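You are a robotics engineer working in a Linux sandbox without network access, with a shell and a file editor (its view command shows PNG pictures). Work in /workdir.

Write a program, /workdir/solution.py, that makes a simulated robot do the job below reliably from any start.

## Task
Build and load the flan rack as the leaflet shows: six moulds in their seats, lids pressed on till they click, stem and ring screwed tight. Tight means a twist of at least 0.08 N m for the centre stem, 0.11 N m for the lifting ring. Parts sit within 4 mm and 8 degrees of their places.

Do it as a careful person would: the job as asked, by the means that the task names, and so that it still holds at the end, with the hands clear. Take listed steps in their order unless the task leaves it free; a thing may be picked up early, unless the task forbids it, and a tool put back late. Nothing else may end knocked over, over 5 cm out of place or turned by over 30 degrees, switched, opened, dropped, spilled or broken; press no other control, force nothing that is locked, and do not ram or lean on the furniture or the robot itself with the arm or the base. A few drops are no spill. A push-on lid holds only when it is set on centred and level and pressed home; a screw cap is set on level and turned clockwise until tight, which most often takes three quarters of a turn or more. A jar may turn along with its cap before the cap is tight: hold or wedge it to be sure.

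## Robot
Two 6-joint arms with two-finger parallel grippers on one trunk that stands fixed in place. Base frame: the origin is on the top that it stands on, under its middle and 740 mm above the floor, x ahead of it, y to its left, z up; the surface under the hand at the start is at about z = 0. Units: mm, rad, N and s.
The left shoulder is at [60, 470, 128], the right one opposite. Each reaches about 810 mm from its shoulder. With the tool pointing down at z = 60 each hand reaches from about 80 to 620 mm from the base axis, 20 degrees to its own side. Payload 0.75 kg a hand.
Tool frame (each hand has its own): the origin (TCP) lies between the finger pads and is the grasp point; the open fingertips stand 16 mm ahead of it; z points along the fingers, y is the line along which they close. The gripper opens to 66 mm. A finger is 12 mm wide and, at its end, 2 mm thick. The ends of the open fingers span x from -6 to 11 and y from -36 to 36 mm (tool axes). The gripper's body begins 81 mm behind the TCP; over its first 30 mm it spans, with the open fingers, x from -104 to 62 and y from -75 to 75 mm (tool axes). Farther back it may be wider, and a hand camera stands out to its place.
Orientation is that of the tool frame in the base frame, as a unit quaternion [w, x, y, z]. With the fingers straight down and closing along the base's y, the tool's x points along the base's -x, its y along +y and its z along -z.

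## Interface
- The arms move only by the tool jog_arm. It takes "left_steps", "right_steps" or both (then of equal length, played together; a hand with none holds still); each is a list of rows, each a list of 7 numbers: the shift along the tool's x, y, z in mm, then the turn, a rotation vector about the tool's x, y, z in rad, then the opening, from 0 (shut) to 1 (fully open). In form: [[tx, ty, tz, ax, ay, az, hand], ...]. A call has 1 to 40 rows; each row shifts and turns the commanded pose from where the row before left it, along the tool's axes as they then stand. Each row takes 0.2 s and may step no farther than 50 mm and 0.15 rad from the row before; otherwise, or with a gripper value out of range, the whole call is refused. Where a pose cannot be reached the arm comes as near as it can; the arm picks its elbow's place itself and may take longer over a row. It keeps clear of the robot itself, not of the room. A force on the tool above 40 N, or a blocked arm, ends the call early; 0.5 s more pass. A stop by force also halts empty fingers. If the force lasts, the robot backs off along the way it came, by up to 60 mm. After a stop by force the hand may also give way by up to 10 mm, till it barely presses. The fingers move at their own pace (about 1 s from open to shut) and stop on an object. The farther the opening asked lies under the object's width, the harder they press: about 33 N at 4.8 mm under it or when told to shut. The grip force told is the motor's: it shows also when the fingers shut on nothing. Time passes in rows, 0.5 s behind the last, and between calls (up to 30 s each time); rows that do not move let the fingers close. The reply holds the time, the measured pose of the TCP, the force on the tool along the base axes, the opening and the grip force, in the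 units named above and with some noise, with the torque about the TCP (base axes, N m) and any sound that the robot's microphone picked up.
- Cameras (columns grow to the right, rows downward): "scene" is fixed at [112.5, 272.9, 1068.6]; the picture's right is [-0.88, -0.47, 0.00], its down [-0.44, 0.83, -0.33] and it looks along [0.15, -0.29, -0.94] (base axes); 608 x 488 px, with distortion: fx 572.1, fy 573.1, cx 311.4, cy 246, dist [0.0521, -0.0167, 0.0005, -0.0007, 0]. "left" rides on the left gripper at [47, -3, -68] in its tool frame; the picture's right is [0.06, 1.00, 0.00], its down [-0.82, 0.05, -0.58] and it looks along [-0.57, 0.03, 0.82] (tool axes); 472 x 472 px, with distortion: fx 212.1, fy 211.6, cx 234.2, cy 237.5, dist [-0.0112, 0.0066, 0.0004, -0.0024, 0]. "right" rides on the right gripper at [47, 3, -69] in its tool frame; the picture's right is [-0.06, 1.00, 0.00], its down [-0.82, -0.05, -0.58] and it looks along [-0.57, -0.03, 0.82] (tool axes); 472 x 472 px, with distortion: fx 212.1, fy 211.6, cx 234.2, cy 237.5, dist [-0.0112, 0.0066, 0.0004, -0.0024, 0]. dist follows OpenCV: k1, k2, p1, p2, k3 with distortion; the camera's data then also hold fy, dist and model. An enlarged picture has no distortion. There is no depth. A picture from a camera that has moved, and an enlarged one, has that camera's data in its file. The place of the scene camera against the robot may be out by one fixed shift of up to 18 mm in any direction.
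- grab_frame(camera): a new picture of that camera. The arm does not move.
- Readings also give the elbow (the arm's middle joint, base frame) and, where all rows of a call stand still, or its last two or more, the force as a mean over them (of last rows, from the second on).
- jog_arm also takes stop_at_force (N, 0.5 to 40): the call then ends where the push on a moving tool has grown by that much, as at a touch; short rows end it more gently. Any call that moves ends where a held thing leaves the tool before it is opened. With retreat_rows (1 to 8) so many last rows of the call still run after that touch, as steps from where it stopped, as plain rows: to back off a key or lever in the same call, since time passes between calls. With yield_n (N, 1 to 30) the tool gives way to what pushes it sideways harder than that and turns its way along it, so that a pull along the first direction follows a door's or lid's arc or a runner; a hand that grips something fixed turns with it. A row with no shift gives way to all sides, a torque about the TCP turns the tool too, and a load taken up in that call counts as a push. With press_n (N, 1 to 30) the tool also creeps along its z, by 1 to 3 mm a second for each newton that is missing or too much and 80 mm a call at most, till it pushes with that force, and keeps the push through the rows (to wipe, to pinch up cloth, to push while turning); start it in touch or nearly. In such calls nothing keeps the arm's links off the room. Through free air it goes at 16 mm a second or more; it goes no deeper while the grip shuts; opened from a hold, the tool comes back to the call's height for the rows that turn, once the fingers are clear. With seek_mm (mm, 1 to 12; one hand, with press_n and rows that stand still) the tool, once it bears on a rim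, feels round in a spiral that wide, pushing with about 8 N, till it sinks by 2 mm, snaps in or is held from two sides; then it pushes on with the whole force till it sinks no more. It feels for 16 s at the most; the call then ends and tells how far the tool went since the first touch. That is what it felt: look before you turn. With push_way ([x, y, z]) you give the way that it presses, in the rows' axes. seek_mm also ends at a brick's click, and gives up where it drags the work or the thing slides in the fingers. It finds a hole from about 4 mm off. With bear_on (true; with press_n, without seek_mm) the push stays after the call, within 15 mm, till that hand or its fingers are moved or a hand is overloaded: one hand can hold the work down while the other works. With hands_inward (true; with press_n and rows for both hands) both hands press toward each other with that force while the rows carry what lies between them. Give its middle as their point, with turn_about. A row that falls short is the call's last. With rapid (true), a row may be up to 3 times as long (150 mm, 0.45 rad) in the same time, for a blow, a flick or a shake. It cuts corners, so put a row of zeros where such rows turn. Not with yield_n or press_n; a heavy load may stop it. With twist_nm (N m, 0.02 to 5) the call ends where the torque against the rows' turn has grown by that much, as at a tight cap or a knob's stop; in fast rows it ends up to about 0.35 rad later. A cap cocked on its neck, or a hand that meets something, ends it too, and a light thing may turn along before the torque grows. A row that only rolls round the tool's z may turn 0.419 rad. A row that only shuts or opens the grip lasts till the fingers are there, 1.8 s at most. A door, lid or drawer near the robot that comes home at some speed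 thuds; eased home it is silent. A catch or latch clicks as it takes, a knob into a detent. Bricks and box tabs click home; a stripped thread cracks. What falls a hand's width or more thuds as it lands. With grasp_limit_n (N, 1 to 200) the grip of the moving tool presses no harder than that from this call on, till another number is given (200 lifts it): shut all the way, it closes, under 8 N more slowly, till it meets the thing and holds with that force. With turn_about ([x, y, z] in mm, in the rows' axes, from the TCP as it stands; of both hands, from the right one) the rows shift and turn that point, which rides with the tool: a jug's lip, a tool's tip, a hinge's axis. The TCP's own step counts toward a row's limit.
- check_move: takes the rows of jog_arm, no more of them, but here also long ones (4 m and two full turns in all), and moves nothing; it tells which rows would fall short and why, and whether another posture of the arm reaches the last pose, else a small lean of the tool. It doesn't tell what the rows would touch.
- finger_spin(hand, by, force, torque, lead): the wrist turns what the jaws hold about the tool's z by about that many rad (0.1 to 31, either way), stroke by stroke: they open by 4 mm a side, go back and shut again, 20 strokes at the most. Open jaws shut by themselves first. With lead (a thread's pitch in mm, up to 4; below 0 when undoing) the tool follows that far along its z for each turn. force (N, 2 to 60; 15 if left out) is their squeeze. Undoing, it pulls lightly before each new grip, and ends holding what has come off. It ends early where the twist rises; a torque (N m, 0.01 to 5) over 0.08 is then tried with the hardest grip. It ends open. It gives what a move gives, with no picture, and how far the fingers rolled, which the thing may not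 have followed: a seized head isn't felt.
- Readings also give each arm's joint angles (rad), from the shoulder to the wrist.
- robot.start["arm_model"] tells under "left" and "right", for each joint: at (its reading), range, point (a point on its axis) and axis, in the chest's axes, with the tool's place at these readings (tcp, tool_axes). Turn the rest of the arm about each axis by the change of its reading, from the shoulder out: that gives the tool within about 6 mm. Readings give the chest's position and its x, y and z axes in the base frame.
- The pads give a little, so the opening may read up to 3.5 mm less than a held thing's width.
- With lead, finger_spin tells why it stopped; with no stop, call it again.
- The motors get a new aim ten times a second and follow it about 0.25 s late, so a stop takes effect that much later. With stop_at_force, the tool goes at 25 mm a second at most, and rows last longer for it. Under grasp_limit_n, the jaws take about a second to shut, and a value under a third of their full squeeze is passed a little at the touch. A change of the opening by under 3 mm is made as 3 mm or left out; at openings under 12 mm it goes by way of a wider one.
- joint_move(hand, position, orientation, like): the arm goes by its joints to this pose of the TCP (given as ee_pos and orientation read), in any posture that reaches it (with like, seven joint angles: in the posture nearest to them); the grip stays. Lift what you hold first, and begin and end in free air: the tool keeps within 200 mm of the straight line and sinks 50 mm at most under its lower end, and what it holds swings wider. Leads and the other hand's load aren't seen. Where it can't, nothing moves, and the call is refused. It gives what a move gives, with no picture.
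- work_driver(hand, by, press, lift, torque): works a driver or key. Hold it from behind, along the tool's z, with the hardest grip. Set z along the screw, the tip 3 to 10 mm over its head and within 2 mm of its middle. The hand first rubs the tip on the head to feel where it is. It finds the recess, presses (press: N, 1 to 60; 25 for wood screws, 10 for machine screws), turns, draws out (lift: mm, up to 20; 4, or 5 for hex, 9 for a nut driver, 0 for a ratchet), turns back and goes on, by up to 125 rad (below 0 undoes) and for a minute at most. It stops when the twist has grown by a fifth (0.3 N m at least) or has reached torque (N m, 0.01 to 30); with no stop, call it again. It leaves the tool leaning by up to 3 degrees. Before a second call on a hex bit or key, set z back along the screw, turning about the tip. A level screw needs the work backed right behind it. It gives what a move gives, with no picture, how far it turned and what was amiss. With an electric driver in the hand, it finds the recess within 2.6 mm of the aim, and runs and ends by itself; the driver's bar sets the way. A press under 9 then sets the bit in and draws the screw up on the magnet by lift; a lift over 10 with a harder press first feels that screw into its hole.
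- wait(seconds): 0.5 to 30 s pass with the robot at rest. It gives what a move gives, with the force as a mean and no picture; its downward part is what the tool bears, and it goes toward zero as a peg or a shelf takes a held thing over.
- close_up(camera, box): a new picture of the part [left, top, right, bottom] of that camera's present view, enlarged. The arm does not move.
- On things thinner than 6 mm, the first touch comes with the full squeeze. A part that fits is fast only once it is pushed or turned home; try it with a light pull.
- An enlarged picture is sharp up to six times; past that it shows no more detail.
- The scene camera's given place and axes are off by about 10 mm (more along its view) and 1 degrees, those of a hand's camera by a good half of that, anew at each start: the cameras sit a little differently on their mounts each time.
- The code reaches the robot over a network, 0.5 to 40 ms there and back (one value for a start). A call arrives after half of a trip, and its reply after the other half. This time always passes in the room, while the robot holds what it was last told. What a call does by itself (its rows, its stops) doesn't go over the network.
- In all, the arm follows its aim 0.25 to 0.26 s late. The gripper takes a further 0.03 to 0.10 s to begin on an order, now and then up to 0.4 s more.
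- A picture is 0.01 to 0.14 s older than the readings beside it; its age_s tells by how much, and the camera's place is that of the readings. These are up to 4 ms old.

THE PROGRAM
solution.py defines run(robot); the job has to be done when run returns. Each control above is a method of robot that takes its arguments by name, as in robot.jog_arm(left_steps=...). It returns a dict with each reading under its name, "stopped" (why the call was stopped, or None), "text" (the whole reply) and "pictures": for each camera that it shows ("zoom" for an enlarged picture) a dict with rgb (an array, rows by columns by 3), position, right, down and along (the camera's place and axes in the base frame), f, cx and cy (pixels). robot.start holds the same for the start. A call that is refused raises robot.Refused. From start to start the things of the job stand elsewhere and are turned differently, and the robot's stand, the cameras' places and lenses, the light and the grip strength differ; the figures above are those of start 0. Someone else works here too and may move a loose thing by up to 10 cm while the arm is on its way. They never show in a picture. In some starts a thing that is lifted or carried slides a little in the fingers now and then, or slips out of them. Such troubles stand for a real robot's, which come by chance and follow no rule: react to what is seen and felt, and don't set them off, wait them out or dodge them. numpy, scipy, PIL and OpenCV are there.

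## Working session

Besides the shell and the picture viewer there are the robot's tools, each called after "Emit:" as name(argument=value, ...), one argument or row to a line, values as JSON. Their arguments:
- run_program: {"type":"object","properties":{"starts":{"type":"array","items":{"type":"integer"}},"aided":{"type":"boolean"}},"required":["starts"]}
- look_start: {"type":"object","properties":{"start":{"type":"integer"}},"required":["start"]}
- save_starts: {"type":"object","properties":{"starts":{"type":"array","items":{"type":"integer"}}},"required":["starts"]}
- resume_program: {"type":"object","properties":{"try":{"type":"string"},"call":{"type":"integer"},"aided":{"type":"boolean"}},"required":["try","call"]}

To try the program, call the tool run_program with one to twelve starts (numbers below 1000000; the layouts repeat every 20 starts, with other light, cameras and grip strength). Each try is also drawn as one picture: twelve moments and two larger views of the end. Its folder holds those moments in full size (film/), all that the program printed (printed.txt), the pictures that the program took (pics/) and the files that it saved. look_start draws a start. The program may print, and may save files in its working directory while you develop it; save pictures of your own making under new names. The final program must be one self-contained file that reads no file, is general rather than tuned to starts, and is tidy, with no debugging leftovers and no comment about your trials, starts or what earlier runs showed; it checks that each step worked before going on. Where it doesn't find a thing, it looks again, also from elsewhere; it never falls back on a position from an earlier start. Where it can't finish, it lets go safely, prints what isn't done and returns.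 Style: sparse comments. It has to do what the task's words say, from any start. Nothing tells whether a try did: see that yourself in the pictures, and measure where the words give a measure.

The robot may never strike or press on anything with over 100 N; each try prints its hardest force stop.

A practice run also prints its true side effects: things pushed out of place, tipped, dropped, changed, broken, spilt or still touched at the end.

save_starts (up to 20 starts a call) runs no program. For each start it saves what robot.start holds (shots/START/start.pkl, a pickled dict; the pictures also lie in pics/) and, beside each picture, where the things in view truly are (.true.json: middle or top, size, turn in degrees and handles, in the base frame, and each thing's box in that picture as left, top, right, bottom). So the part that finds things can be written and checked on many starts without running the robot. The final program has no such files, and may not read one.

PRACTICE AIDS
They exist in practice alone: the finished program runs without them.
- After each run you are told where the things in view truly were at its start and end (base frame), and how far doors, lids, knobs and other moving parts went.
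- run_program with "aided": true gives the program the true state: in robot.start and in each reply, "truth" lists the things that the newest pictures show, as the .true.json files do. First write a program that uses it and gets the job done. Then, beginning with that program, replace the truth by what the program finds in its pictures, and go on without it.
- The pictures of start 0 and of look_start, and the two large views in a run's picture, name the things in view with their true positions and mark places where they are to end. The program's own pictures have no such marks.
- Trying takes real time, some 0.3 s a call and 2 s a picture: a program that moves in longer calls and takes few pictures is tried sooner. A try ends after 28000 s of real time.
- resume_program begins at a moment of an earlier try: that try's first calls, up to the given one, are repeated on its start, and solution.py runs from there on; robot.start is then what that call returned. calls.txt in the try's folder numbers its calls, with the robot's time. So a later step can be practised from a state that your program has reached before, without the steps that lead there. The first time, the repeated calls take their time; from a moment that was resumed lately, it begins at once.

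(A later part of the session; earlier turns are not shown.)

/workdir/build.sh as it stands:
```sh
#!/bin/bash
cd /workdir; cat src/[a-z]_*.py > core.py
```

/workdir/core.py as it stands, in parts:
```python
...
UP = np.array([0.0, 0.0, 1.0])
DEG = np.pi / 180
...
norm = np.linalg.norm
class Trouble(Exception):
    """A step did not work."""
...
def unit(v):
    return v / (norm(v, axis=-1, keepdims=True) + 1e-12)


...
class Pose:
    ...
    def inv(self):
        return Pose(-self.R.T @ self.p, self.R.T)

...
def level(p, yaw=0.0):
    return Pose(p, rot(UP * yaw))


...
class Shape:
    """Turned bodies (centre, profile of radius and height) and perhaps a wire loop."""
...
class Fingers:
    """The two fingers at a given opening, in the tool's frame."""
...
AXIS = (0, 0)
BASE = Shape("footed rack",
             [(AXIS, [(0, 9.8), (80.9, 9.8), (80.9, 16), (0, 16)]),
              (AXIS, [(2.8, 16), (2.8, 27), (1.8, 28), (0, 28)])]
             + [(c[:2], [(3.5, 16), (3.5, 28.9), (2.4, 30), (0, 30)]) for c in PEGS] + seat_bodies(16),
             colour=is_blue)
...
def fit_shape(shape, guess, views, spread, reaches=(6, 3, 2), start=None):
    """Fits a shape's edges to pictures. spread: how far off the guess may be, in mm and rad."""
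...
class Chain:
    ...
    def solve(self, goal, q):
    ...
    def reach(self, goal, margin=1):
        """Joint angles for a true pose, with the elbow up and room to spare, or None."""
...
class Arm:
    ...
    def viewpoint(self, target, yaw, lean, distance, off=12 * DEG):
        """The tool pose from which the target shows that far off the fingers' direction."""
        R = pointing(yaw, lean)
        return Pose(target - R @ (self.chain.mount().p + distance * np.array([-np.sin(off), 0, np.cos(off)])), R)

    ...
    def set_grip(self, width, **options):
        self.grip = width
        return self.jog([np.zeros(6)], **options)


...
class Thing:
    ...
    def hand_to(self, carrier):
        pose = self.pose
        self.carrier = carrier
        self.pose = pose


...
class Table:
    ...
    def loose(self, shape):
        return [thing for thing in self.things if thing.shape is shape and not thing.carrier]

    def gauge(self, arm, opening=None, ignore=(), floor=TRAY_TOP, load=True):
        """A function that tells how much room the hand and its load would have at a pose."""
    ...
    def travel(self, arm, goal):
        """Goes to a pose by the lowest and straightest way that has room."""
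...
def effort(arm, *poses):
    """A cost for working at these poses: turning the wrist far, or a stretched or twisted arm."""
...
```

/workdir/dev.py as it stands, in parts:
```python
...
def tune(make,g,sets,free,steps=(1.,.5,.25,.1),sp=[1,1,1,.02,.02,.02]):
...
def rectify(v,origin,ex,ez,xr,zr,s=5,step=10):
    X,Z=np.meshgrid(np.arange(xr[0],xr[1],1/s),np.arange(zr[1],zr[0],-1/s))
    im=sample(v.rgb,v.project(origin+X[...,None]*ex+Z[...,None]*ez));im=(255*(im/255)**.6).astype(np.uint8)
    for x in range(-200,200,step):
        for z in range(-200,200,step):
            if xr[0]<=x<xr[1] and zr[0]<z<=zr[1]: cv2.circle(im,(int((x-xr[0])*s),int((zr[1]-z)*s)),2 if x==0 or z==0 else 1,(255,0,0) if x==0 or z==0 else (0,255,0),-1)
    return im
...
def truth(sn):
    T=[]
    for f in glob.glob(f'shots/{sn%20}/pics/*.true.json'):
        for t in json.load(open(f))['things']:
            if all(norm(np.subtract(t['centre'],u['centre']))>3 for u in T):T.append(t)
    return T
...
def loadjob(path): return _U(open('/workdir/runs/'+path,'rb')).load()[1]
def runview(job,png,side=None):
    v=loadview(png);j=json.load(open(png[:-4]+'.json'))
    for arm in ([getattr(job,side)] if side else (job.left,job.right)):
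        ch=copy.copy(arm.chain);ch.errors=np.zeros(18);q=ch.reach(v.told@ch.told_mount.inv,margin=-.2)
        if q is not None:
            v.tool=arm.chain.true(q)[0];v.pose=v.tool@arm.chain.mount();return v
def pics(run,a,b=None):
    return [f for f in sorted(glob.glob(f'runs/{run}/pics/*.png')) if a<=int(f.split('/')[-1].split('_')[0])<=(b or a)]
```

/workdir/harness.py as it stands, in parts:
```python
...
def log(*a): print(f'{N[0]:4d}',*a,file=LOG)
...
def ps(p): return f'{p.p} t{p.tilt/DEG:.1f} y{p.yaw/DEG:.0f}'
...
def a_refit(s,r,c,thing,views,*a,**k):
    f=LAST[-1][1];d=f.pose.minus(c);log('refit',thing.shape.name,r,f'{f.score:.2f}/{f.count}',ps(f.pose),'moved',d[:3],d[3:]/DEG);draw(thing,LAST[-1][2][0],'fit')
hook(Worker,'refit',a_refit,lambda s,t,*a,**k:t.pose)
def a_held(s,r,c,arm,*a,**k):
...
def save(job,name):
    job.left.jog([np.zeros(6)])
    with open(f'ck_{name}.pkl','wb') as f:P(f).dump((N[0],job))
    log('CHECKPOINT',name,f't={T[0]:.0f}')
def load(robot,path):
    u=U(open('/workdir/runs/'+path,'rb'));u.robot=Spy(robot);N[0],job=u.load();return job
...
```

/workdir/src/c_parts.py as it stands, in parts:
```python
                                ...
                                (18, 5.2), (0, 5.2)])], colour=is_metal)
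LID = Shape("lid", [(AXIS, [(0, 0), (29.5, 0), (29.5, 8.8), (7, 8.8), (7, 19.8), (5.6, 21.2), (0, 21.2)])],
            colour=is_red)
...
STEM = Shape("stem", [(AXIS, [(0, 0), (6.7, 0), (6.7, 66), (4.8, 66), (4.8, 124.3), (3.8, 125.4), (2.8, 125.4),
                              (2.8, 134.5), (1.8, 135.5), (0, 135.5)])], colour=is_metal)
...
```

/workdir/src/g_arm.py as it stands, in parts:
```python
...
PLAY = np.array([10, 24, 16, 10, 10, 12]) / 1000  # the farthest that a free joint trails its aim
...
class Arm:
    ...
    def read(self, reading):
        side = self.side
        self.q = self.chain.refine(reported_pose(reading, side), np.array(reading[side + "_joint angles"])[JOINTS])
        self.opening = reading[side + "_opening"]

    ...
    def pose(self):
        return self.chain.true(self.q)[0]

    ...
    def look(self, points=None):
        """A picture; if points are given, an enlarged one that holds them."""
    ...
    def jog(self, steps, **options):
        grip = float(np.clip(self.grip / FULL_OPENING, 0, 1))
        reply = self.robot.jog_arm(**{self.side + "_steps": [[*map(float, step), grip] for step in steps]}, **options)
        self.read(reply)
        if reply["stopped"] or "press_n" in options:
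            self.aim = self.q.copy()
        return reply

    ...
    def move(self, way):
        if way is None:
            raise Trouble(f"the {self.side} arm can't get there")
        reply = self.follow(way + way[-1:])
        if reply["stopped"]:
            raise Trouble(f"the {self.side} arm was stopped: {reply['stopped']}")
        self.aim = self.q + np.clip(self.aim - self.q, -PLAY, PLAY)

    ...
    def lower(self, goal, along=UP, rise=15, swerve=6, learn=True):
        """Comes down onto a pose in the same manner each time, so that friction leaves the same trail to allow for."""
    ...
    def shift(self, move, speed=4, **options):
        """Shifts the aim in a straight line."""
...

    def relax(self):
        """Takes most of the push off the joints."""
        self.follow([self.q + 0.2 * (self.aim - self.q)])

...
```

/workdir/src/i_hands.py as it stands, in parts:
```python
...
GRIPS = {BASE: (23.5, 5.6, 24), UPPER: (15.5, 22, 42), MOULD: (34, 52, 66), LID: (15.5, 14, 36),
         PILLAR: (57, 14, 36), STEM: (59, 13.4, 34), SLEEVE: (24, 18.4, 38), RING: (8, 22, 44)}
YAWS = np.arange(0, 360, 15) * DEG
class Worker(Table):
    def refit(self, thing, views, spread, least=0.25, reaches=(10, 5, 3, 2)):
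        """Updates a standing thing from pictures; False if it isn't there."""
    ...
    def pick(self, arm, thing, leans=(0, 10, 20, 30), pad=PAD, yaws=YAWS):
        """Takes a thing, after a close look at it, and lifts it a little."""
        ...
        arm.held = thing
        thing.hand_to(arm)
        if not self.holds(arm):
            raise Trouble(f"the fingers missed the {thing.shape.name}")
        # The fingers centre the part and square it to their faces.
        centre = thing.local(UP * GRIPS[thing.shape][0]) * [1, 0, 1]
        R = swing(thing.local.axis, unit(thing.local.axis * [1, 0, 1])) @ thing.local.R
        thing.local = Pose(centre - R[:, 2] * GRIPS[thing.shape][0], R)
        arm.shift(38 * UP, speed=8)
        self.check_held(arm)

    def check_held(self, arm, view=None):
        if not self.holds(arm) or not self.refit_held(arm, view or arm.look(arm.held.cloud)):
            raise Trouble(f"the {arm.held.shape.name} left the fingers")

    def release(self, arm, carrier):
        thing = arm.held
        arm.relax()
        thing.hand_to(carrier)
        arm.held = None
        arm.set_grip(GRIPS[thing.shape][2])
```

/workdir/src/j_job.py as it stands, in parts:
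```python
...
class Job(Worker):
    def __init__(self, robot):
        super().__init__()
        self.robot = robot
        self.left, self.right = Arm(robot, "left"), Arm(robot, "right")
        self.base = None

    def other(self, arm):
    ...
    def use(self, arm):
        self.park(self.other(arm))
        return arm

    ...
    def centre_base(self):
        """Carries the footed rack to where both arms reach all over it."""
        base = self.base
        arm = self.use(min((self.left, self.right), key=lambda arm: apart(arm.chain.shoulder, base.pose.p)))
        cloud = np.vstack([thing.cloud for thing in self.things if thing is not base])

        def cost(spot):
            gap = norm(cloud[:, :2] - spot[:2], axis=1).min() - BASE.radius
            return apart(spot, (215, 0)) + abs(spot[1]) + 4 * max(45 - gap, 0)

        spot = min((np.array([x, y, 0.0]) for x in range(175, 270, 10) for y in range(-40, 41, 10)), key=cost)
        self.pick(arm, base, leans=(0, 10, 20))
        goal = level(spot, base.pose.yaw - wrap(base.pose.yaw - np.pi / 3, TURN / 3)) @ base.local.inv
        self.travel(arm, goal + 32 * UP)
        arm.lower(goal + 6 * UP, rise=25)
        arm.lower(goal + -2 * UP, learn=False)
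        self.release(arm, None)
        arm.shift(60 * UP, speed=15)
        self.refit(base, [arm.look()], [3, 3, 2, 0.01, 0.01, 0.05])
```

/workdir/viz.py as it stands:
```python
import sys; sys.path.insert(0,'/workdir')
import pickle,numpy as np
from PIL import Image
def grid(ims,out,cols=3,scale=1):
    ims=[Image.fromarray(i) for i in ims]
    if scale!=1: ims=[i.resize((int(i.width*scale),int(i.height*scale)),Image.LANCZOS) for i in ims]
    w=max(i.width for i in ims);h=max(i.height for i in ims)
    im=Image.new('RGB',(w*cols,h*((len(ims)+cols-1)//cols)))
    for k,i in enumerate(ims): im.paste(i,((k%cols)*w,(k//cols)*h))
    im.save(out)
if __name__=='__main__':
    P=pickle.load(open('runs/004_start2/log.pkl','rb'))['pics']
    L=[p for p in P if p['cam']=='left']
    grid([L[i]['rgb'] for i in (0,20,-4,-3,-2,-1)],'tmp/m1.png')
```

View /workdir/tmp/m1.png

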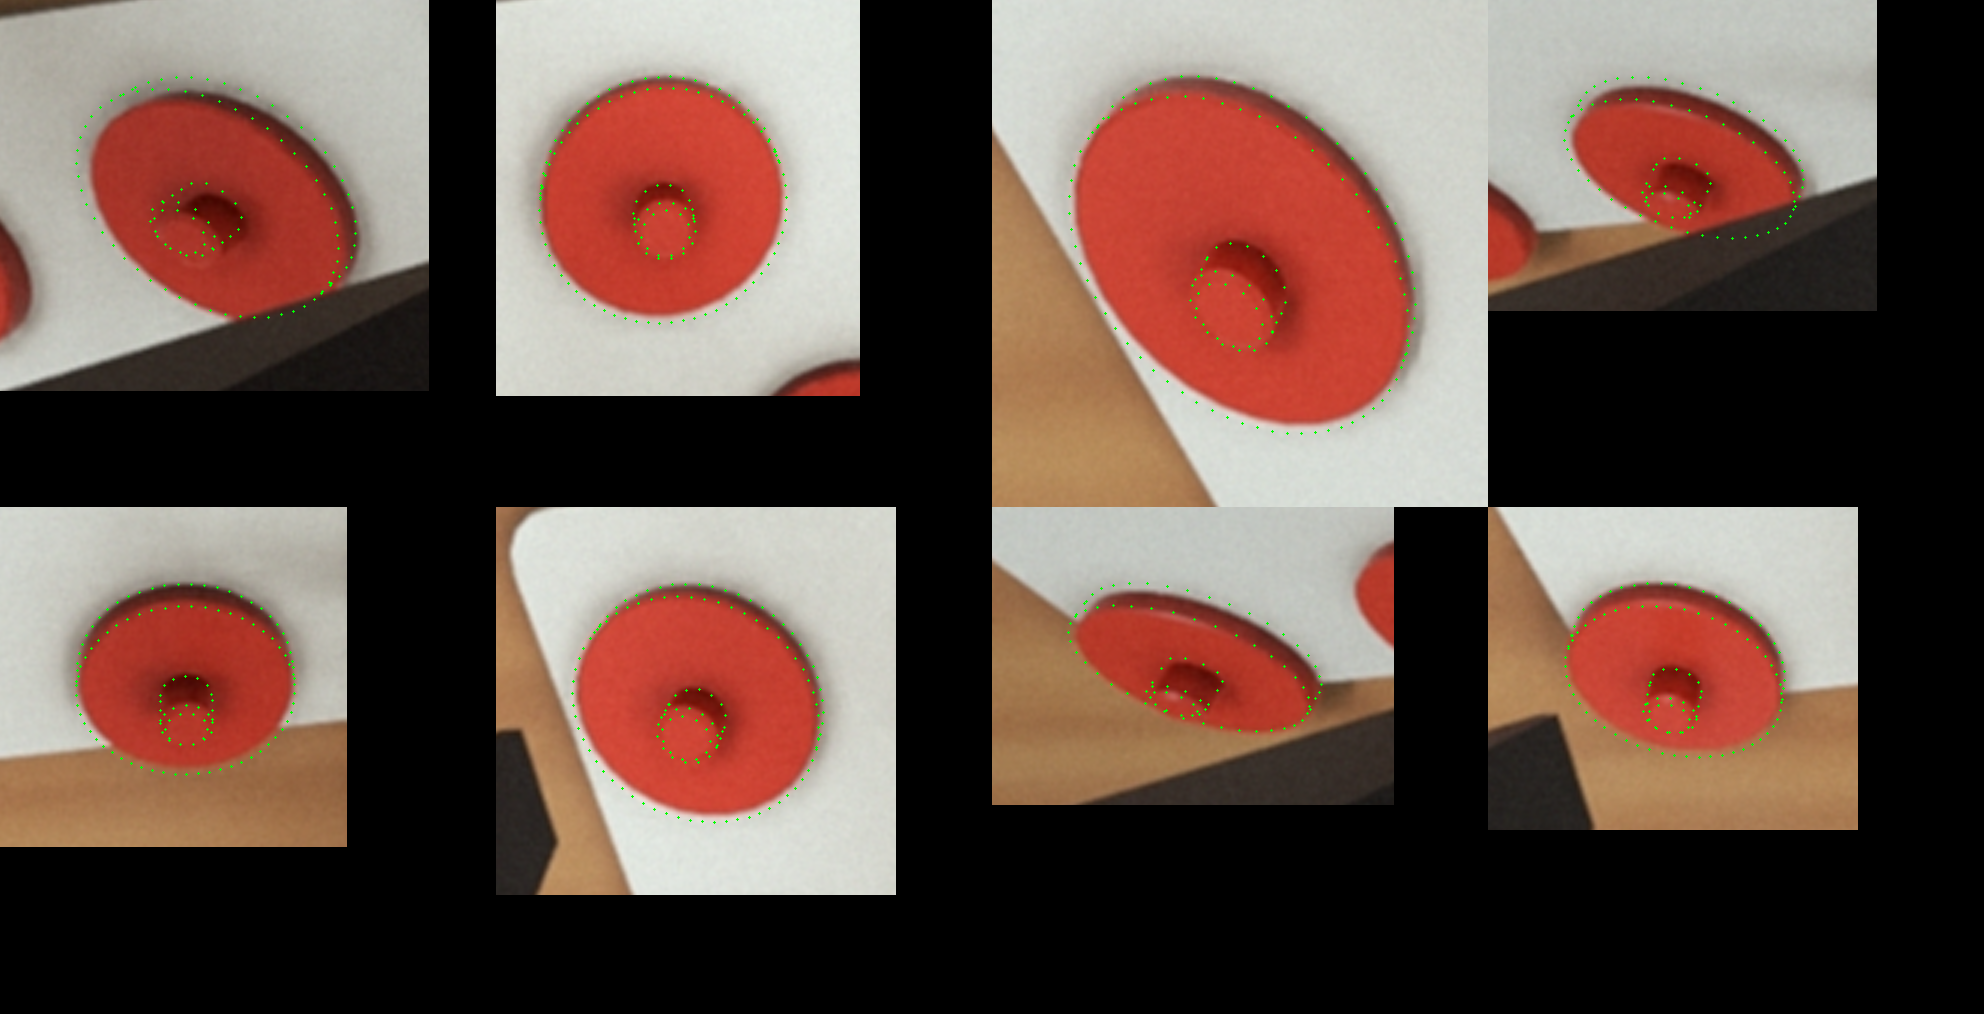

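```bash
cd /workdir; python3 - <<'E'
import re
p='src/c_parts.py';s=open(p).read()
s=s.replace("[(0, 0), (29.5, 0), (29.5, 8.8), (7, 8.8), (7, 19.8), (5.6, 21.2), (0, 21.2)]","[(0, 0), (28.7, 0), (28.7, 8), (6.9, 8), (6.9, 20), (5.5, 21.4), (0, 21.4)]")
open(p,'w').write(s)
p='src/g_arm.py';s=open(p).read()
s=s.replace('''    def relax(self):''','''    def lift(self, move, speed=8):
        """Leaves a contact in a straight line, each joint leading by what its friction will hold back."""
        start, q, aims = self.pose, self.q, []
        for s in np.linspace(0, 1, int(norm(move) / speed) + 2)[1:]:
            q = self.chain.solve(start + s * move, q)
            if q is None or q[2] < 0.25:
                break
            aims.append(q + 0.55 * PLAY * np.clip((q - self.q) / 0.004, -1, 1))
        self.move(aims or [self.q])

    def relax(self):''')
open(p,'w').write(s)
p='src/i_hands.py';s=open(p).read()
s=s.replace("arm.shift(38 * UP, speed=8)","arm.lift(30 * UP)")
s+='''
    def check_rack(self, view):
        """Updates the whole rack from a picture of its top tier."""
        top = self.upper or self.base
        local = top.local
        if not self.refit(top, [view], [2.5, 2.5, 1.5, 0.012, 0.012, 0.025], reaches=(14, 7, 4, 2)):
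            raise Trouble("the rack is not where it was")
        if top.carrier:
            self.base.pose, top.local = top.pose @ local.inv, local

    def place(self, arm, support, seat, depth, yaws=YAWS, bias=lambda q: 0):
        """Sets the held part on a seat of the support, into which it sinks by depth."""
        thing = arm.held
        room = self.gauge(arm, GRIPS[thing.shape][2], floor=0, load=False)

        def tool(yaw, height):
            return support.pose @ seat @ level(height * UP, yaw) @ thing.local.inv

        def cost(yaw):
            poses = [tool(yaw, height) for height in (0, depth + 8, depth + 22)]
            gap = min(map(room, poses))
            ease = effort(arm, *poses)
            return ease + 0.1 * (18 - min(gap, 18)) ** 2 + (bias(arm.chain.reach(poses[0])) if ease < np.inf else 0)

        yaw = min(yaws, key=cost)
        self.travel(arm, tool(yaw, depth + 24))
        for attempt in range(5):
            for rehearsal in range(1 if attempt else 2):
                view = arm.look(np.vstack([self.base.cloud, thing.cloud]))
                self.check_held(arm, view)
                self.check_rack(view)
                arm.lower(tool(yaw, depth + (9 if attempt + rehearsal == 0 else 5)))
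            view = arm.look(np.vstack([self.base.cloud, thing.cloud]))
            self.check_held(arm, view)
            self.check_rack(view)
            arm.lower(tool(yaw, depth - 6), rise=24, learn=False)
            if (support.pose @ seat).inv(thing.pose.p)[2] < depth - 2.5:
                arm.shift((depth - 3) * -UP)
                return
            arm.lift(14 * UP)
        raise Trouble(f"the {thing.shape.name} doesn't go into its place")
'''
open(p,'w').write(s)
p='src/j_job.py';s=open(p).read()
s=s.replace("self.base = None\n","self.base = self.upper = None\n")
s=s.replace("arm.shift(60 * UP, speed=15)","arm.lift(60 * UP, speed=15)")
open(p,'w').write(s)
p='harness.py';s=open(p).read()
s=s.replace("d[:3],d[3:]/DEG)\nhook(Arm,'lower'","d[:3],d[3:]/DEG,'trail',s.trail*1000)\nhook(Arm,'lift',lambda s,r,c,m,*a,**k:log('lift',s.side,m,'miss',s.pose.p-c-m),lambda s,*a,**k:s.pose.p)\nhook(Arm,'lower'")
open(p,'w').write(s)
E
./build.sh; python3 -c "
from dev import *
j=loadjob('012_start0/ck_centred.pkl');print(j.right.chain.limits,j.right.q)
print([(t['name'],t.get('size')) for t in truth(0)])"
cat > solution.py <<'E'
import sys; sys.path.insert(0,'/workdir')
from harness import *
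@guarded
def run(robot):
    job=load(robot,'012_start0/ck_centred.pkl');job.upper=None
    arm=job.use(job.right);stem=job.loose(STEM)[0]
    job.pick(arm,stem,pad=np.array([.5,0,10]))
    job.place(arm,job.base,Pose(16*UP),12,bias=lambda q:6*q[5])
    log('rel',ps(job.base.pose.inv@stem.pose),arm.q)
    save(job,'stemon')
    for k in range(6):
        r=arm.jog([[0,0,0,0,0,.12]]*7,press_n=8,twist_nm=.15)
        log('rel',ps(job.base.pose.inv@stem.pose),arm.q[5])
        v=arm.look();job.check_rack(v)
        if r['stopped']:break
    job.release(arm,job.base);arm.lift(70*UP);v=arm.look();job.check_rack(v);job.refit(stem,[v],[1,1,3,.02,.02,.02])
    log('rel',ps(stem.local))
E
```

```text
[[-3.05  3.05]
 [-1.82  1.22]
 [ 0.03  3.11]
 [-3.05  3.05]
 [-1.83  2.2 ]
 [-3.05  3.05]] [ 0.61 -0.47  2.08 -0.01  1.55  0.65]
[('footed flan rack', [162.0, 162.0, 30.0]), ('pillar', [14.0, 14.0, 77.0]), ('pillar', [14.0, 14.0, 77.0]), ('pillar', [14.0, 14.0, 77.0]), ('upper flan rack', [160.0, 162.0, 24.0]), ('flan mould', [52.0, 52.0, 40.0]), ('flan mould', [52.0, 52.0, 40.0]), ('flan mould', [52.0, 52.0, 40.0]), ('flan mould', [52.0, 52.0, 40.0]), ('flan mould', [52.0, 52.0, 40.0]), ('flan mould', [52.0, 52.0, 40.0]), ('stem sleeve', [19.0, 18.0, 34.0]), ('mould lid', [59.0, 59.0, 21.0]), ('mould lid', [59.0, 59.0, 21.0]), ('mould lid', [59.0, 59.0, 21.0]), ('mould lid', [59.0, 59.0, 21.0])]
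```

Emit:
resume_program(
  try="012_start0",
  call=90,
)

```text
start 0: the program ran to its end; ended at 176 s after 36 calls; force stops 0; side effects: none; picture: runs/013_start0/film.png
truly, at the start (base frame, mm): footed flan rack middle [307.0, 53.0, 15.0], turned 88.0 degrees; pillar middle [285.0, 190.0, 47.0], turned -90.0 degrees; pillar middle [375.0, 190.0, 47.0], turned -90.0 degrees; pillar middle [465.0, 190.0, 47.0], turned -90.0 degrees; upper flan rack middle [402.0, -151.0, 20.0], turned -96.0 degrees; flan mould middle [280.0, 365.0, 28.0], turned -90.0 degrees; flan mould middle [264.0, 267.0, 28.0], turned 45.0 degrees; flan mould middle [375.0, 365.0, 28.0], turned -90.0 degrees; flan mould middle [375.0, 277.0, 28.0], turned -90.0 degrees; flan mould middle [470.0, 365.0, 28.0], turned -90.0 degrees; flan mould middle [470.0, 277.0, 28.0], turned -90.0 degrees; stem sleeve middle [374.0, -266.0, 25.0], turned -169.0 degrees; mould lid middle [302.0, -377.0, 19.0], turned -87.0 degrees; mould lid middle [306.0, -467.0, 19.0], turned -87.0 degrees; mould lid middle [381.0, -329.0, 19.0], turned 86.0 degrees; mould lid middle [401.0, -463.0, 19.0], turned -87.0 degrees
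truly, at the end (base frame, mm): footed flan rack middle [211.0, 0.0, 15.0], turned 89.0 degrees; pillar middle [285.0, 190.0, 47.0], turned -90.0 degrees; pillar middle [375.0, 190.0, 47.0], turned -90.0 degrees; pillar middle [465.0, 190.0, 47.0], turned -90.0 degrees; upper flan rack middle [402.0, -151.0, 20.0], turned -96.0 degrees; flan mould middle [280.0, 365.0, 28.0], turned -90.0 degrees; flan mould middle [264.0, 267.0, 28.0], turned 45.0 degrees; flan mould middle [375.0, 365.0, 28.0], turned -90.0 degrees; flan mould middle [375.0, 277.0, 28.0], turned -90.0 degrees; flan mould middle [470.0, 365.0, 28.0], turned -90.0 degrees; flan mould middle [470.0, 277.0, 28.0], turned -90.0 degrees; stem sleeve middle [374.0, -266.0, 25.0], turned -169.0 degrees; mould lid middle [302.0, -377.0, 19.0], turned -87.0 degrees; mould lid middle [306.0, -467.0, 19.0], turned -87.0 degrees; mould lid middle [381.0, -328.0, 19.0], turned 86.0 degrees; mould lid middle [401.0, -463.0, 19.0], turned -87.0 degrees
```

```bash
cd /workdir; cat runs/013_start0/log.txt; cat > ov.py <<'E'
import sys,glob,numpy as np
from PIL import Image
from viz import grid
d=glob.glob('runs/'+sys.argv[1]+'*')[0]
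fs=[f for n in sys.argv[2:] for f in sorted(glob.glob(f'{d}/ov/{n if "_" in n else n.zfill(4)}*'))]
grid([np.array(Image.open(f).convert('RGB').resize((470,470))) for f in fs],'tmp/m1.png',min(len(fs),3))
E
ls runs/013_start0/ov
```

```text
  91 travel left [240.0 340.0 215.0] t180.0 y0 miss [-0.8 -2.6 -0.4] room 30 t=124
  92 travel right [ 502.1 -278.6  122.0] t178.9 y-160 miss [-4.0  4.0 -1.4] room 8 t=127
  93 refit stem True 0.41/172 [ 499.2 -280.0    9.4] t0.1 y-0 moved [-2.6 -0.1  1.4] [ 1.1  0.3 -0.0]
  94 lower right [ 499.8 -280.0  100.4] miss [-1.1  4.8  1.7] [ 0.7 -0.0  0.1] trail [ -5.4   2.2   2.3 -11.5   1.2  -0.8]
  95 refit stem True 0.50/171 [ 499.8 -280.0   10.9] t0.4 y-0 moved [ 0.6 -0.0  1.5] [-0.1 -0.5 -0.0]
  96 lower right [ 499.8 -279.9   79.9] miss [0.2 0.3 0.8] [-0.1  0.2  0.2] trail [ -5.9  -1.3  10.7 -11.6  -8.3   1.9]
  99 lift right [ 0.0  0.0 30.0] miss [-2.1  0.2 -4.9]
 100 held stem True ['0.46/129', '0.50/128'] pad [-0.5  0.3 11.5] axis [1.6 0.8] moved [-1.7 -0.5  0.9] open 12.5
 102 travel right [213.9   4.1 124.6] t178.3 y153 miss [ 2.7 -2.1 -1.2] room 23 t=149
 103 held stem True ['0.52/128', '0.52/128'] pad [-0.8  0.2 11.5] axis [1.6 0.7] moved [-0.2  0.0  0.0] open 12.5
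 103 refit footed rack True 0.54/473 [213.1   4.7   0.3] t0.4 y59 moved [-0.7  1.2 -1.8] [-0.2  0.2  0.2]
 104 lower right [213.9   5.6 107.9] miss [ 4.4 -0.8  1.4] [-0.2 -0.9 -0.6] trail [ -3.6  -2.0  16.0   5.3 -12.1  -8.8]
 105 held stem True ['0.47/128', '0.47/128'] pad [-0.8  0.2 11.6] axis [1.5 0.6] moved [0.1 0.1 0.0] open 12.5
 105 refit footed rack True 0.54/423 [213.3   4.6   0.4] t0.4 y59 moved [ 0.2 -0.1  0.1] [ 0.2  0.1 -0.1]
 106 lower right [214.3   5.2 104.0] miss [-1.3  0.1 -2.3] [-0.0 -0.3  0.2] trail [ -8.3  -1.7   7.8  10.8  -2.9 -12.1]
 107 held stem True ['0.44/128', '0.44/128'] pad [-0.8  0.2 11.6] axis [1.5 0.6] moved [-0.0 -0.0  0.0] open 12.5
 107 refit footed rack True 0.54/469 [213.3   5.0   0.3] t0.4 y59 moved [-0.0  0.4 -0.1] [-0.1  0.0 -0.0]
 108 lower right [214.2   5.8  92.9] miss [0.1 0.5 2.4] [0.1 0.1 0.3] trail [ -8.3  -1.7   7.8  10.8  -2.9 -12.1]
 109 rel [-0.4 -0.1 21.8] t0.2 y150 [ 1.3  0.5  1.3 -0.0  1.4 -2.3]
 110 CHECKPOINT stemon t=159
 111   > jog_arm {'press_n': 8, 'twist_nm': 0.15} [215.0, -2.5, 92.3] [-1.2, -3.7, 13.8] [-0.24, 0.09, 0.07] 12.7 
 111 rel [ 0.3  0.1 21.5] t1.4 y103 -1.5176180244503035
 112 refit footed rack True 0.52/454 [213.6   4.9   0.6] t0.5 y59 moved [ 0.4 -0.2  0.3] [ 0.3  0.0 -0.0]
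 113   > jog_arm {'press_n': 8, 'twist_nm': 0.15} [214.1, -3.4, 92.1] [-2.9, -8.0, 8.6] [-0.07, 0.05, 0.1] 12.7 
 113 rel [ 0.4  0.2 21.0] t1.8 y54 -0.6784822824593688
 114 refit footed rack True 0.55/469 [213.5   4.5   0.7] t0.6 y59 moved [-0.1 -0.4  0.1] [ 0.2 -0.1 -0.4]
 115   > jog_arm {'press_n': 8, 'twist_nm': 0.15} [212.8, -3.2, 92.1] [-4.9, -10.3, 8.9] [0.07, 0.06, 0.09] 12.7 
 115 rel [ 1.1 -0.1 21.0] t2.3 y7 0.16318876524204715
 116 refit footed rack True 0.52/457 [213.0   4.4   0.2] t0.3 y59 moved [-0.5 -0.1 -0.5] [-0.2 -0.2 -0.0]
 117   > jog_arm {'press_n': 8, 'twist_nm': 0.15} [212.0, -2.3, 91.6] [-4.1, -9.1, 9.2] [-0.13, 0.05, 0.04] 12.7 
 117 rel [ 0.9 -1.2 21.0] t2.4 y-42 1.0075582035088306
 118 refit footed rack True 0.52/478 [213.2   4.6   0.4] t0.1 y59 moved [0.1 0.2 0.2] [-0.2 -0.3  0.1]
 119   > jog_arm {'press_n': 8, 'twist_nm': 0.15} [212.0, -1.2, 91.5] [-2.5, -3.3, 12.9] [-0.34, 0.13, 0.02] 12.7 
 119 rel [ 0.0 -1.2 20.6] t1.9 y-89 1.844008062270786
 120 refit footed rack True 0.53/467 [212.9   4.7   0.4] t0.2 y59 moved [-0.3  0.1 -0.1] [-0.1  0.0  0.1]
 121   > jog_arm {'press_n': 8, 'twist_nm': 0.15} [212.8, -0.6, 91.1] [-0.8, -2.1, 11.4] [-0.24, 0.12, 0.08] 12.7 
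 121 rel [-0.2 -0.9 20.3] t1.1 y-138 2.6812407560996503
 122 refit footed rack True 0.53/457 [212.9   5.0   0.5] t0.5 y59 moved [0.0 0.3 0.1] [-0.4  0.2  0.1]
 125 lift right [ 0.0  0.0 70.0] miss [  1.6  -1.1 -13.7]
 126 refit footed rack True 0.50/498 [213.0   4.7  -0.1] t0.3 y59 moved [ 0.0 -0.3 -0.6] [0.3 0.1 0.2]
 126 refit stem True 0.50/151 [213.2   5.2  22.8] t0.5 y-78 moved [-0.2  1.6  2.8] [0.3 0.5 0.0]
 126 rel [ 0.5  0.1 23.0] t0.3 y-138
0093_fit_stem.jpg
0095_fit_stem.jpg
0100_held_stem.jpg
0103_fit_footed.jpg
0103_held_stem.jpg
0105_fit_footed.jpg
0105_held_stem.jpg
0107_fit_footed.jpg
0107_held_stem.jpg
0112_fit_footed.jpg
0114_fit_footed.jpg
0116_fit_footed.jpg
0118_fit_footed.jpg
0120_fit_footed.jpg
0122_fit_footed.jpg
0126_fit_footed.jpg
0126_fit_stem.jpg
```

```bash
cd /workdir; python3 ov.py 013 93 95 100 0107_held 122 0126_fit_stem
```

```text
(no output)
```

View /workdir/tmp/m1.png

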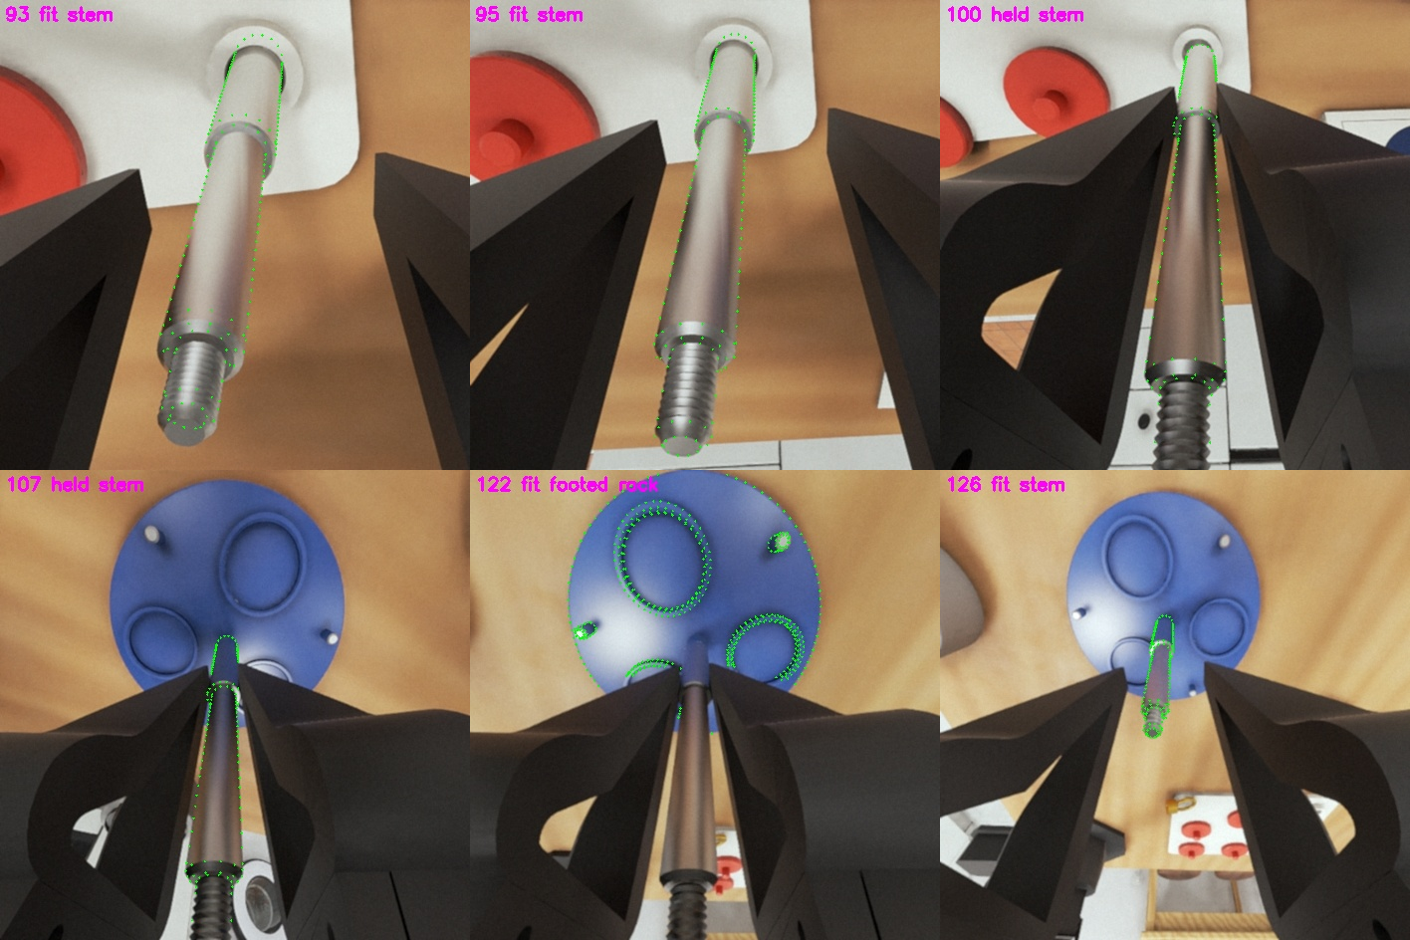

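```bash
cd /workdir; cat > solution.py <<'E'
import sys; sys.path.insert(0,'/workdir')
from harness import *
@guarded
def run(robot):
    job=load(robot,'013_start0/ck_stemon.pkl');arm=job.right;stem=arm.held
    arm.relax()
    for k in range(4):
        r=job.robot.finger_spin(hand='right',by=12,force=25,torque=.15,lead=1.0);arm.read(r);arm.aim=arm.q.copy()
        print(r['text'][-1500:] if k==0 else '')
        log('rel',ps(job.base.pose.inv@stem.pose),arm.q[5],T[0])
        v=arm.look();job.check_rack(v)
        if r['stopped']:break
    arm.grip=arm.opening
    job.release(arm,job.base);arm.lift(70*UP);v=arm.look();job.check_rack(v);job.refit(stem,[v],[1,1,3,.02,.02,.02])
    log('rel',ps(stem.local))
    for yaw,lean,d in ((30,30,170),(90,45,170),(60,10,150),(120,30,150)):
        job.travel(arm,arm.viewpoint(stem.pose(85*UP),yaw*DEG,lean*DEG,d,25*DEG));v=arm.look();job.check_rack(v);arm.look(stem.cloud)
    save(job,'seen')
E
```

```text
(no output)
```

Emit:
resume_program(
  try="013_start0",
  call=110,
)

```text
start 0: the program ran to its end; ended at 493 s after 26 calls; force stops 0; side effects: none; picture: runs/014_start0/film.png
truly, at the start (base frame, mm): footed flan rack middle [307.0, 53.0, 15.0], turned 88.0 degrees; pillar middle [285.0, 190.0, 47.0], turned -90.0 degrees; pillar middle [375.0, 190.0, 47.0], turned -90.0 degrees; pillar middle [465.0, 190.0, 47.0], turned -90.0 degrees; upper flan rack middle [402.0, -151.0, 20.0], turned -96.0 degrees; flan mould middle [280.0, 365.0, 28.0], turned -90.0 degrees; flan mould middle [264.0, 267.0, 28.0], turned 45.0 degrees; flan mould middle [375.0, 365.0, 28.0], turned -90.0 degrees; flan mould middle [375.0, 277.0, 28.0], turned -90.0 degrees; flan mould middle [470.0, 365.0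, 28.0], turned -90.0 degrees; flan mould middle [470.0, 277.0, 28.0], turned -90.0 degrees; stem sleeve middle [374.0, -266.0, 25.0], turned -169.0 degrees; mould lid middle [302.0, -377.0, 19.0], turned -87.0 degrees; mould lid middle [306.0, -467.0, 19.0], turned -87.0 degrees; mould lid middle [381.0, -329.0, 19.0], turned 86.0 degrees; mould lid middle [401.0, -463.0, 19.0], turned -87.0 degrees
truly, at the end (base frame, mm): footed flan rack middle [211.0, -2.0, 15.0], turned 88.0 degrees; pillar middle [285.0, 190.0, 47.0], turned -90.0 degrees; pillar middle [375.0, 190.0, 47.0], turned -90.0 degrees; pillar middle [465.0, 190.0, 47.0], turned -90.0 degrees; upper flan rack middle [402.0, -151.0, 20.0], turned -96.0 degrees; flan mould middle [264.0, 267.0, 28.0], turned 45.0 degrees; flan mould middle [375.0, 365.0, 28.0], turned -90.0 degrees; flan mould middle [375.0, 277.0, 28.0], turned -90.0 degrees; flan mould middle [470.0, 365.0, 28.0], turned -90.0 degrees; flan mould middle [470.0, 277.0, 28.0], turned -90.0 degrees; mould lid middle [306.0, -467.0, 19.0], turned -87.0 degrees; mould lid middle [381.0, -328.0, 19.0], turned 86.0 degrees; mould lid middle [401.0, -463.0, 19.0], turned -87.0 degrees; mould lid middle [518.0, -371.0, 19.0], turned 109.0 degrees; mould lid middle [531.0, -466.0, 19.0], turned -121.0 degrees; centre stem middle [211.0, -2.0, 85.0], turned 64.0 degrees
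t: 249.5
left_ee_pos: [236.5, 329.5, 216.3]
left_orientation: [-0.003, -0.024, 0.999, -0.031]
left_ft_force: [-0.4, 0.6, -0.3]
left_mean force: [0.3, -0.2, 0.02]
left_wrist_torque: [-0.03, 0.05, 0.05]
left_opening: 24.2
left_gripper_force: 0.0
left_joint angles: [0.625, -0.464, 0.0, 2.059, 0.052, 1.515, 0.67]
left_elbow: [-6.0, 517.3, 422.9]
right_ee_pos: [213.2, -1.2, 78.6]
right_orientation: [0.018, 0.75, 0.661, 0.003]
right_ft_force: [-1.5, -1.4, 1.8]
right_mean force: [-0.53, -0.46, 1.35]
right_wrist_torque: [0.03, -0.02, 0.02]
right_opening: 66.0
right_gripper_force: 0.0
right_joint angles: [1.269, 0.541, 0.0, 1.286, -0.035, 1.326, 2.972]
right_elbow: [121.0, -274.1, 354.0]
chest position: [0.1, -0.0, 127.9]
chest axes: [[1.0, 0.0, 0.0], [0.0, 1.0, 0.0], [0.0, 0.0, 1.0]]
fingers rolled: 8.203
strokes: 5
```

```bash
cd /workdir; cat runs/014_start0/log.txt | cut -c1-700
```

```text
 112   > finger_spin {'hand': 'right', 'by': 12, 'force': 25, 'torque': 0.15, 'lead': 1.0} [213.2, -1.2, 78.6] [-1.5, -1.4, 1.8] [0.03, -0.02, 0.02] 66.0 fingers rolled: 8.203 | strokes: 5
 112 rel [-2.2 -1.1  7.8] t1.7 y-154 2.9733467707001253 249.5
 113 refit footed rack True 0.51/610 [213.4   5.3   0.5] t0.3 y59 moved [0.1 0.2 0.2] [ 0.2 -0.2  0.1]
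 114   > finger_spin {'hand': 'right', 'by': 12, 'force': 25, 'torque': 0.15, 'lead': 1.0} [212.9, -3.6, 79.6] [0.8, -2.1, -0.5] [0.07, -0.02, 0.06] 41.6 fingers rolled: 2.897 | strokes: 5
 114 rel [-6.3 -2.2  8.6] t2.9 y-153 2.9479812273837913 312.8
 115 refit footed rack True 0.54/537 [212.9   4.7   0.4] t0.2 y59 moved [-0.4 -0.5 -0.1] [-0.1 -0.0 -0.1]
 116   > finger_spin {'hand': 'right', 'by': 12, 'force': 25, 'torque': 0.15, 'lead': 1.0} [213.4, -2.9, 76.7] [0.4, 0.9, 1.3] [0.0, -0.07, -0.05] 66.0 fingers rolled: 4.625 | strokes: 4
 116 rel [-4.5 -2.0  5.9] t2.6 y-146 2.822096632308227 403.2
 117 refit footed rack True 0.54/637 [213.3   3.5   0.3] t0.3 y59 moved [ 0.4 -1.2 -0.0] [ 0.0  0.1 -0.6]
 118   > finger_spin {'hand': 'right', 'by': 12, 'force': 25, 'torque': 0.15, 'lead': 1.0} [214.5, -4.4, 78.3] [0.4, 1.7, 0.8] [-0.01, -0.01, 0.01] 65.9 fingers rolled: 2.967 | strokes: 5 | stopped: the twist at the wrist rose to the torque asked for
 118 rel [-3.2 -5.1  7.5] t3.5 y-95 1.9455122676912322 469.3
 119 refit footed rack True 0.50/658 [212.8   2.9   0.5] t0.1 y58 moved [-0.5 -0.6  0.2] [ 0.0 -0.2 -0.3]
 122 lift right [ 0.0  0.0 70.0] miss [ 0.1 -1.0 -1.3]
 123 refit footed rack True 0.48/522 [212.9   2.2  -0.2] t0.1 y58 moved [ 0.1 -0.7 -0.7] [ 0.0  0.0 -0.0]
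 123 refit stem True 0.36/126 [216.5  -2.2  10.3] t3.2 y-36 moved [0.6 0.6 3.2] [ 0.7 -0.8  0.1]
 123 rel [-1.9 -5.3 10.6] t3.3 y-95
 124 travel right [158.0 -38.5 156.6] t150.0 y30 miss [ 0.2 -0.0  6.5] room 19 t=481
 125 refit footed rack True 0.54/517 [213.7   2.1  -0.4] t0.2 y58 moved [ 0.8 -0.1 -0.1] [-0.2 -0.1 -0.1]
 127 travel right [221.1 -79.9 136.7] t135.0 y90 miss [-1.5  1.6  4.8] room 30 t=485
 128 refit footed rack True 0.53/509 [213.5   3.2  -0.0] t0.4 y58 moved [-0.3  1.1  0.3] [ 0.4 -0.4  0.1]
 130 travel right [203.5 -28.6 160.0] t170.0 y60 miss [ 2.5 -4.0  1.2] room 27 t=489
 131 refit footed rack True 0.57/500 [213.5   2.1  -0.3] t0.1 y58 moved [ 0.1 -1.0 -0.2] [-0.3  0.4 -0.0]
 133 travel right [245.9 -39.7 145.0] t150.0 y120 miss [-1.9  0.6  5.0] room 30 t=492
 134 refit footed rack True 0.52/524 [213.2   2.7  -0.4] t0.3 y58 moved [-0.3  0.6 -0.1] [ 0.5 -0.1  0.1]
 136 CHECKPOINT seen t=493
```

```bash
cd /workdir; cat > tmp/l2.py <<'E'
from dev import *
r='014_start0';job=loadjob(r+'/ck_seen.pkl');F=pics(r,0,999)[-8:];print(F)
sets=[];ims=[]
for a,b in zip(F[::2],F[1::2]):
    va,vb=runview(job,a,'right'),runview(job,b,'right')
    f=fit_shape(BASE,job.base.pose,[va],[3,3,2,.02,.02,.02],(10,5,3,2));print(f.score)
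    vb.pose=f.pose.inv@vb.pose;vb.blockers=[(Fingers(34),f.pose.inv@vb.tool)];sets.append([[vb],Pose(16*UP)])
    e=np.cross(UP,unit(vb.pose.p*[1,1,0]));ims.append(rectify(vb,16*UP,e,UP,(-14,14),(-6,148),6))
grid(ims,'tmp/m1.png',4)
def make(g): return Shape('stem',[(AXIS,[(0,0),(g['r'],0),(g['r'],g['h']),(g['k'],g['h']),(g['k'],g['t']-1.1),(g['k']-1,g['t']),(g['w'],g['t']),(g['w'],g['e']-1),(g['w']-1,g['e']),(0,g['e'])])],colour=is_metal)
tune(make,dict(r=6.7,h=68,k=4.8,t=127,w=2.8,e=138),sets,list('rhktwe'),(.6,.3,.15),[.4,.4,.05,.004,.004,.003])
E
python3 -m tmp.l2
```

```text
['runs/014_start0/pics/153_right.png', 'runs/014_start0/pics/154_zoom.png', 'runs/014_start0/pics/156_right.png', 'runs/014_start0/pics/157_zoom.png', 'runs/014_start0/pics/159_right.png', 'runs/014_start0/pics/160_zoom.png', 'runs/014_start0/pics/162_right.png', 'runs/014_start0/pics/163_zoom.png']
0.4990432765992727
0.4787172835604693
0.5081283251497573
0.4741169184872112
0.283 {'r': 6.7, 'h': 66.8, 'k': 4.8, 't': 127.6, 'w': 2.8, 'e': 136.8}
0.384 {'r': 7.0, 'h': 67.1, 'k': 5.1, 't': 127.6, 'w': 3.1, 'e': 137.1}
0.392 {'r': 7.0, 'h': 66.95, 'k': 5.1, 't': 127.6, 'w': 2.95, 'e': 136.8}
```

View /workdir/tmp/m1.png

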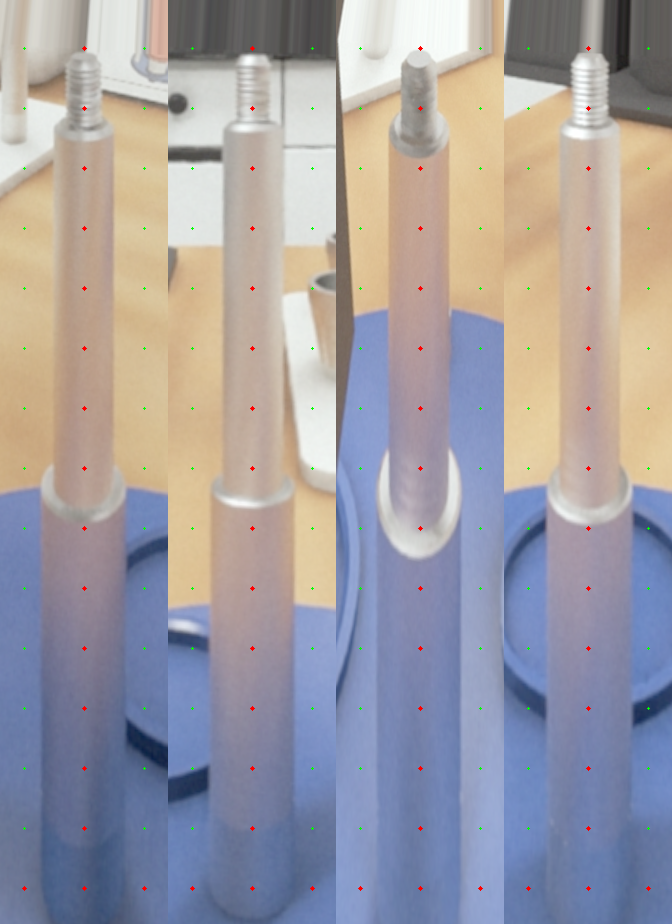

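```bash
cd /workdir; python3 - <<'E'
import re
p='src/c_parts.py';s=open(p).read()
a=s.index('STEM = ');b=s.index('RING = ')
s=s[:a]+'''STEM = Shape("stem", [(AXIS, [(0, 0), (7, 0), (7, 66.8), (5, 68), (5, 126.4), (3, 127.6), (3, 137), (2, 138), (0, 138)])],
             colour=is_metal)
'''+s[b:]
open(p,'w').write(s)
E
./build.sh; cat > solution.py <<'E'
import sys; sys.path.insert(0,'/workdir')
from harness import *
def rolls(a,step): 
    n=int(abs(a)/step)+1
    return [[0,0,0,0,0,a/n]]*n
@guarded
def run(robot):
    job=load(robot,'013_start0/ck_stemon.pkl');arm=job.right;stem=arm.held
    for k in range(7):
        q0=arm.q[5]
        r=arm.jog(rolls(2.85-arm.q[5],.16),press_n=6,twist_nm=.2)
        log('rel',ps(job.base.pose.inv@stem.pose),arm.q[5]-q0,T[0])
        v=arm.look();job.check_rack(v);job.check_held(arm,v)
        log('rel',ps(job.base.pose.inv@stem.pose))
        if r['stopped']:break
        arm.set_grip(34)
        stem.hand_to(job.base)
        arm.jog(rolls(-2.85-arm.q[5],.4)+[np.zeros(6)])
        arm.set_grip(0);stem.hand_to(arm);log('regrip',arm.opening,stem.local(59*UP))
    save(job,'tight')
    for tw in (.2,.35,.6):
      if arm.q[5]<2.4:
        q0=arm.q[5];r=arm.jog(rolls(.5,.04),press_n=6,twist_nm=tw);log('turned',arm.q[5]-q0);job.check_rack(arm.look())
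    job.release(arm,job.base);arm.lift(70*UP);v=arm.look();job.check_rack(v);job.refit(stem,[v],[1,1,3,.02,.02,.02])
    log('rel',ps(stem.local))
E
```

```text
(no output)
```

Emit:
resume_program(
  try="013_start0",
  call=110,
)

```text
start 0: the program ran to its end; ended at 283 s after 46 calls; force stops 0; side effects: none; picture: runs/015_start0/film.png
truly, at the start (base frame, mm): footed flan rack middle [307.0, 53.0, 15.0], turned 88.0 degrees; pillar middle [285.0, 190.0, 47.0], turned -90.0 degrees; pillar middle [375.0, 190.0, 47.0], turned -90.0 degrees; pillar middle [465.0, 190.0, 47.0], turned -90.0 degrees; upper flan rack middle [402.0, -151.0, 20.0], turned -96.0 degrees; flan mould middle [280.0, 365.0, 28.0], turned -90.0 degrees; flan mould middle [264.0, 267.0, 28.0], turned 45.0 degrees; flan mould middle [375.0, 365.0, 28.0], turned -90.0 degrees; flan mould middle [375.0, 277.0, 28.0], turned -90.0 degrees; flan mould middle [470.0, 365.0, 28.0], turned -90.0 degrees; flan mould middle [470.0, 277.0, 28.0], turned -90.0 degrees; stem sleeve middle [374.0, -266.0, 25.0], turned -169.0 degrees; mould lid middle [302.0, -377.0, 19.0], turned -87.0 degrees; mould lid middle [306.0, -467.0, 19.0], turned -87.0 degrees; mould lid middle [381.0, -329.0, 19.0], turned 86.0 degrees; mould lid middle [401.0, -463.0, 19.0], turned -87.0 degrees
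truly, at the end (base frame, mm): footed flan rack middle [216.0, -2.0, 15.0], turned 88.0 degrees; pillar middle [285.0, 190.0, 47.0], turned -90.0 degrees; pillar middle [375.0, 190.0, 47.0], turned -90.0 degrees; pillar middle [465.0, 190.0, 47.0], turned -90.0 degrees; upper flan rack middle [402.0, -151.0, 20.0], turned -96.0 degrees; flan mould middle [280.0, 365.0, 28.0], turned -90.0 degrees; flan mould middle [264.0, 267.0, 28.0], turned 45.0 degrees; flan mould middle [375.0, 365.0, 28.0], turned -90.0 degrees; flan mould middle [375.0, 277.0, 28.0], turned -90.0 degrees; flan mould middle [470.0, 365.0, 28.0], turned -90.0 degrees; flan mould middle [470.0, 277.0, 28.0], turned -90.0 degrees; stem sleeve middle [374.0, -266.0, 25.0], turned -169.0 degrees; mould lid middle [302.0, -377.0, 19.0], turned -87.0 degrees; mould lid middle [306.0, -467.0, 19.0], turned -87.0 degrees; mould lid middle [381.0, -328.0, 19.0], turned 86.0 degrees; mould lid middle [401.0, -463.0, 19.0], turned -87.0 degrees
```

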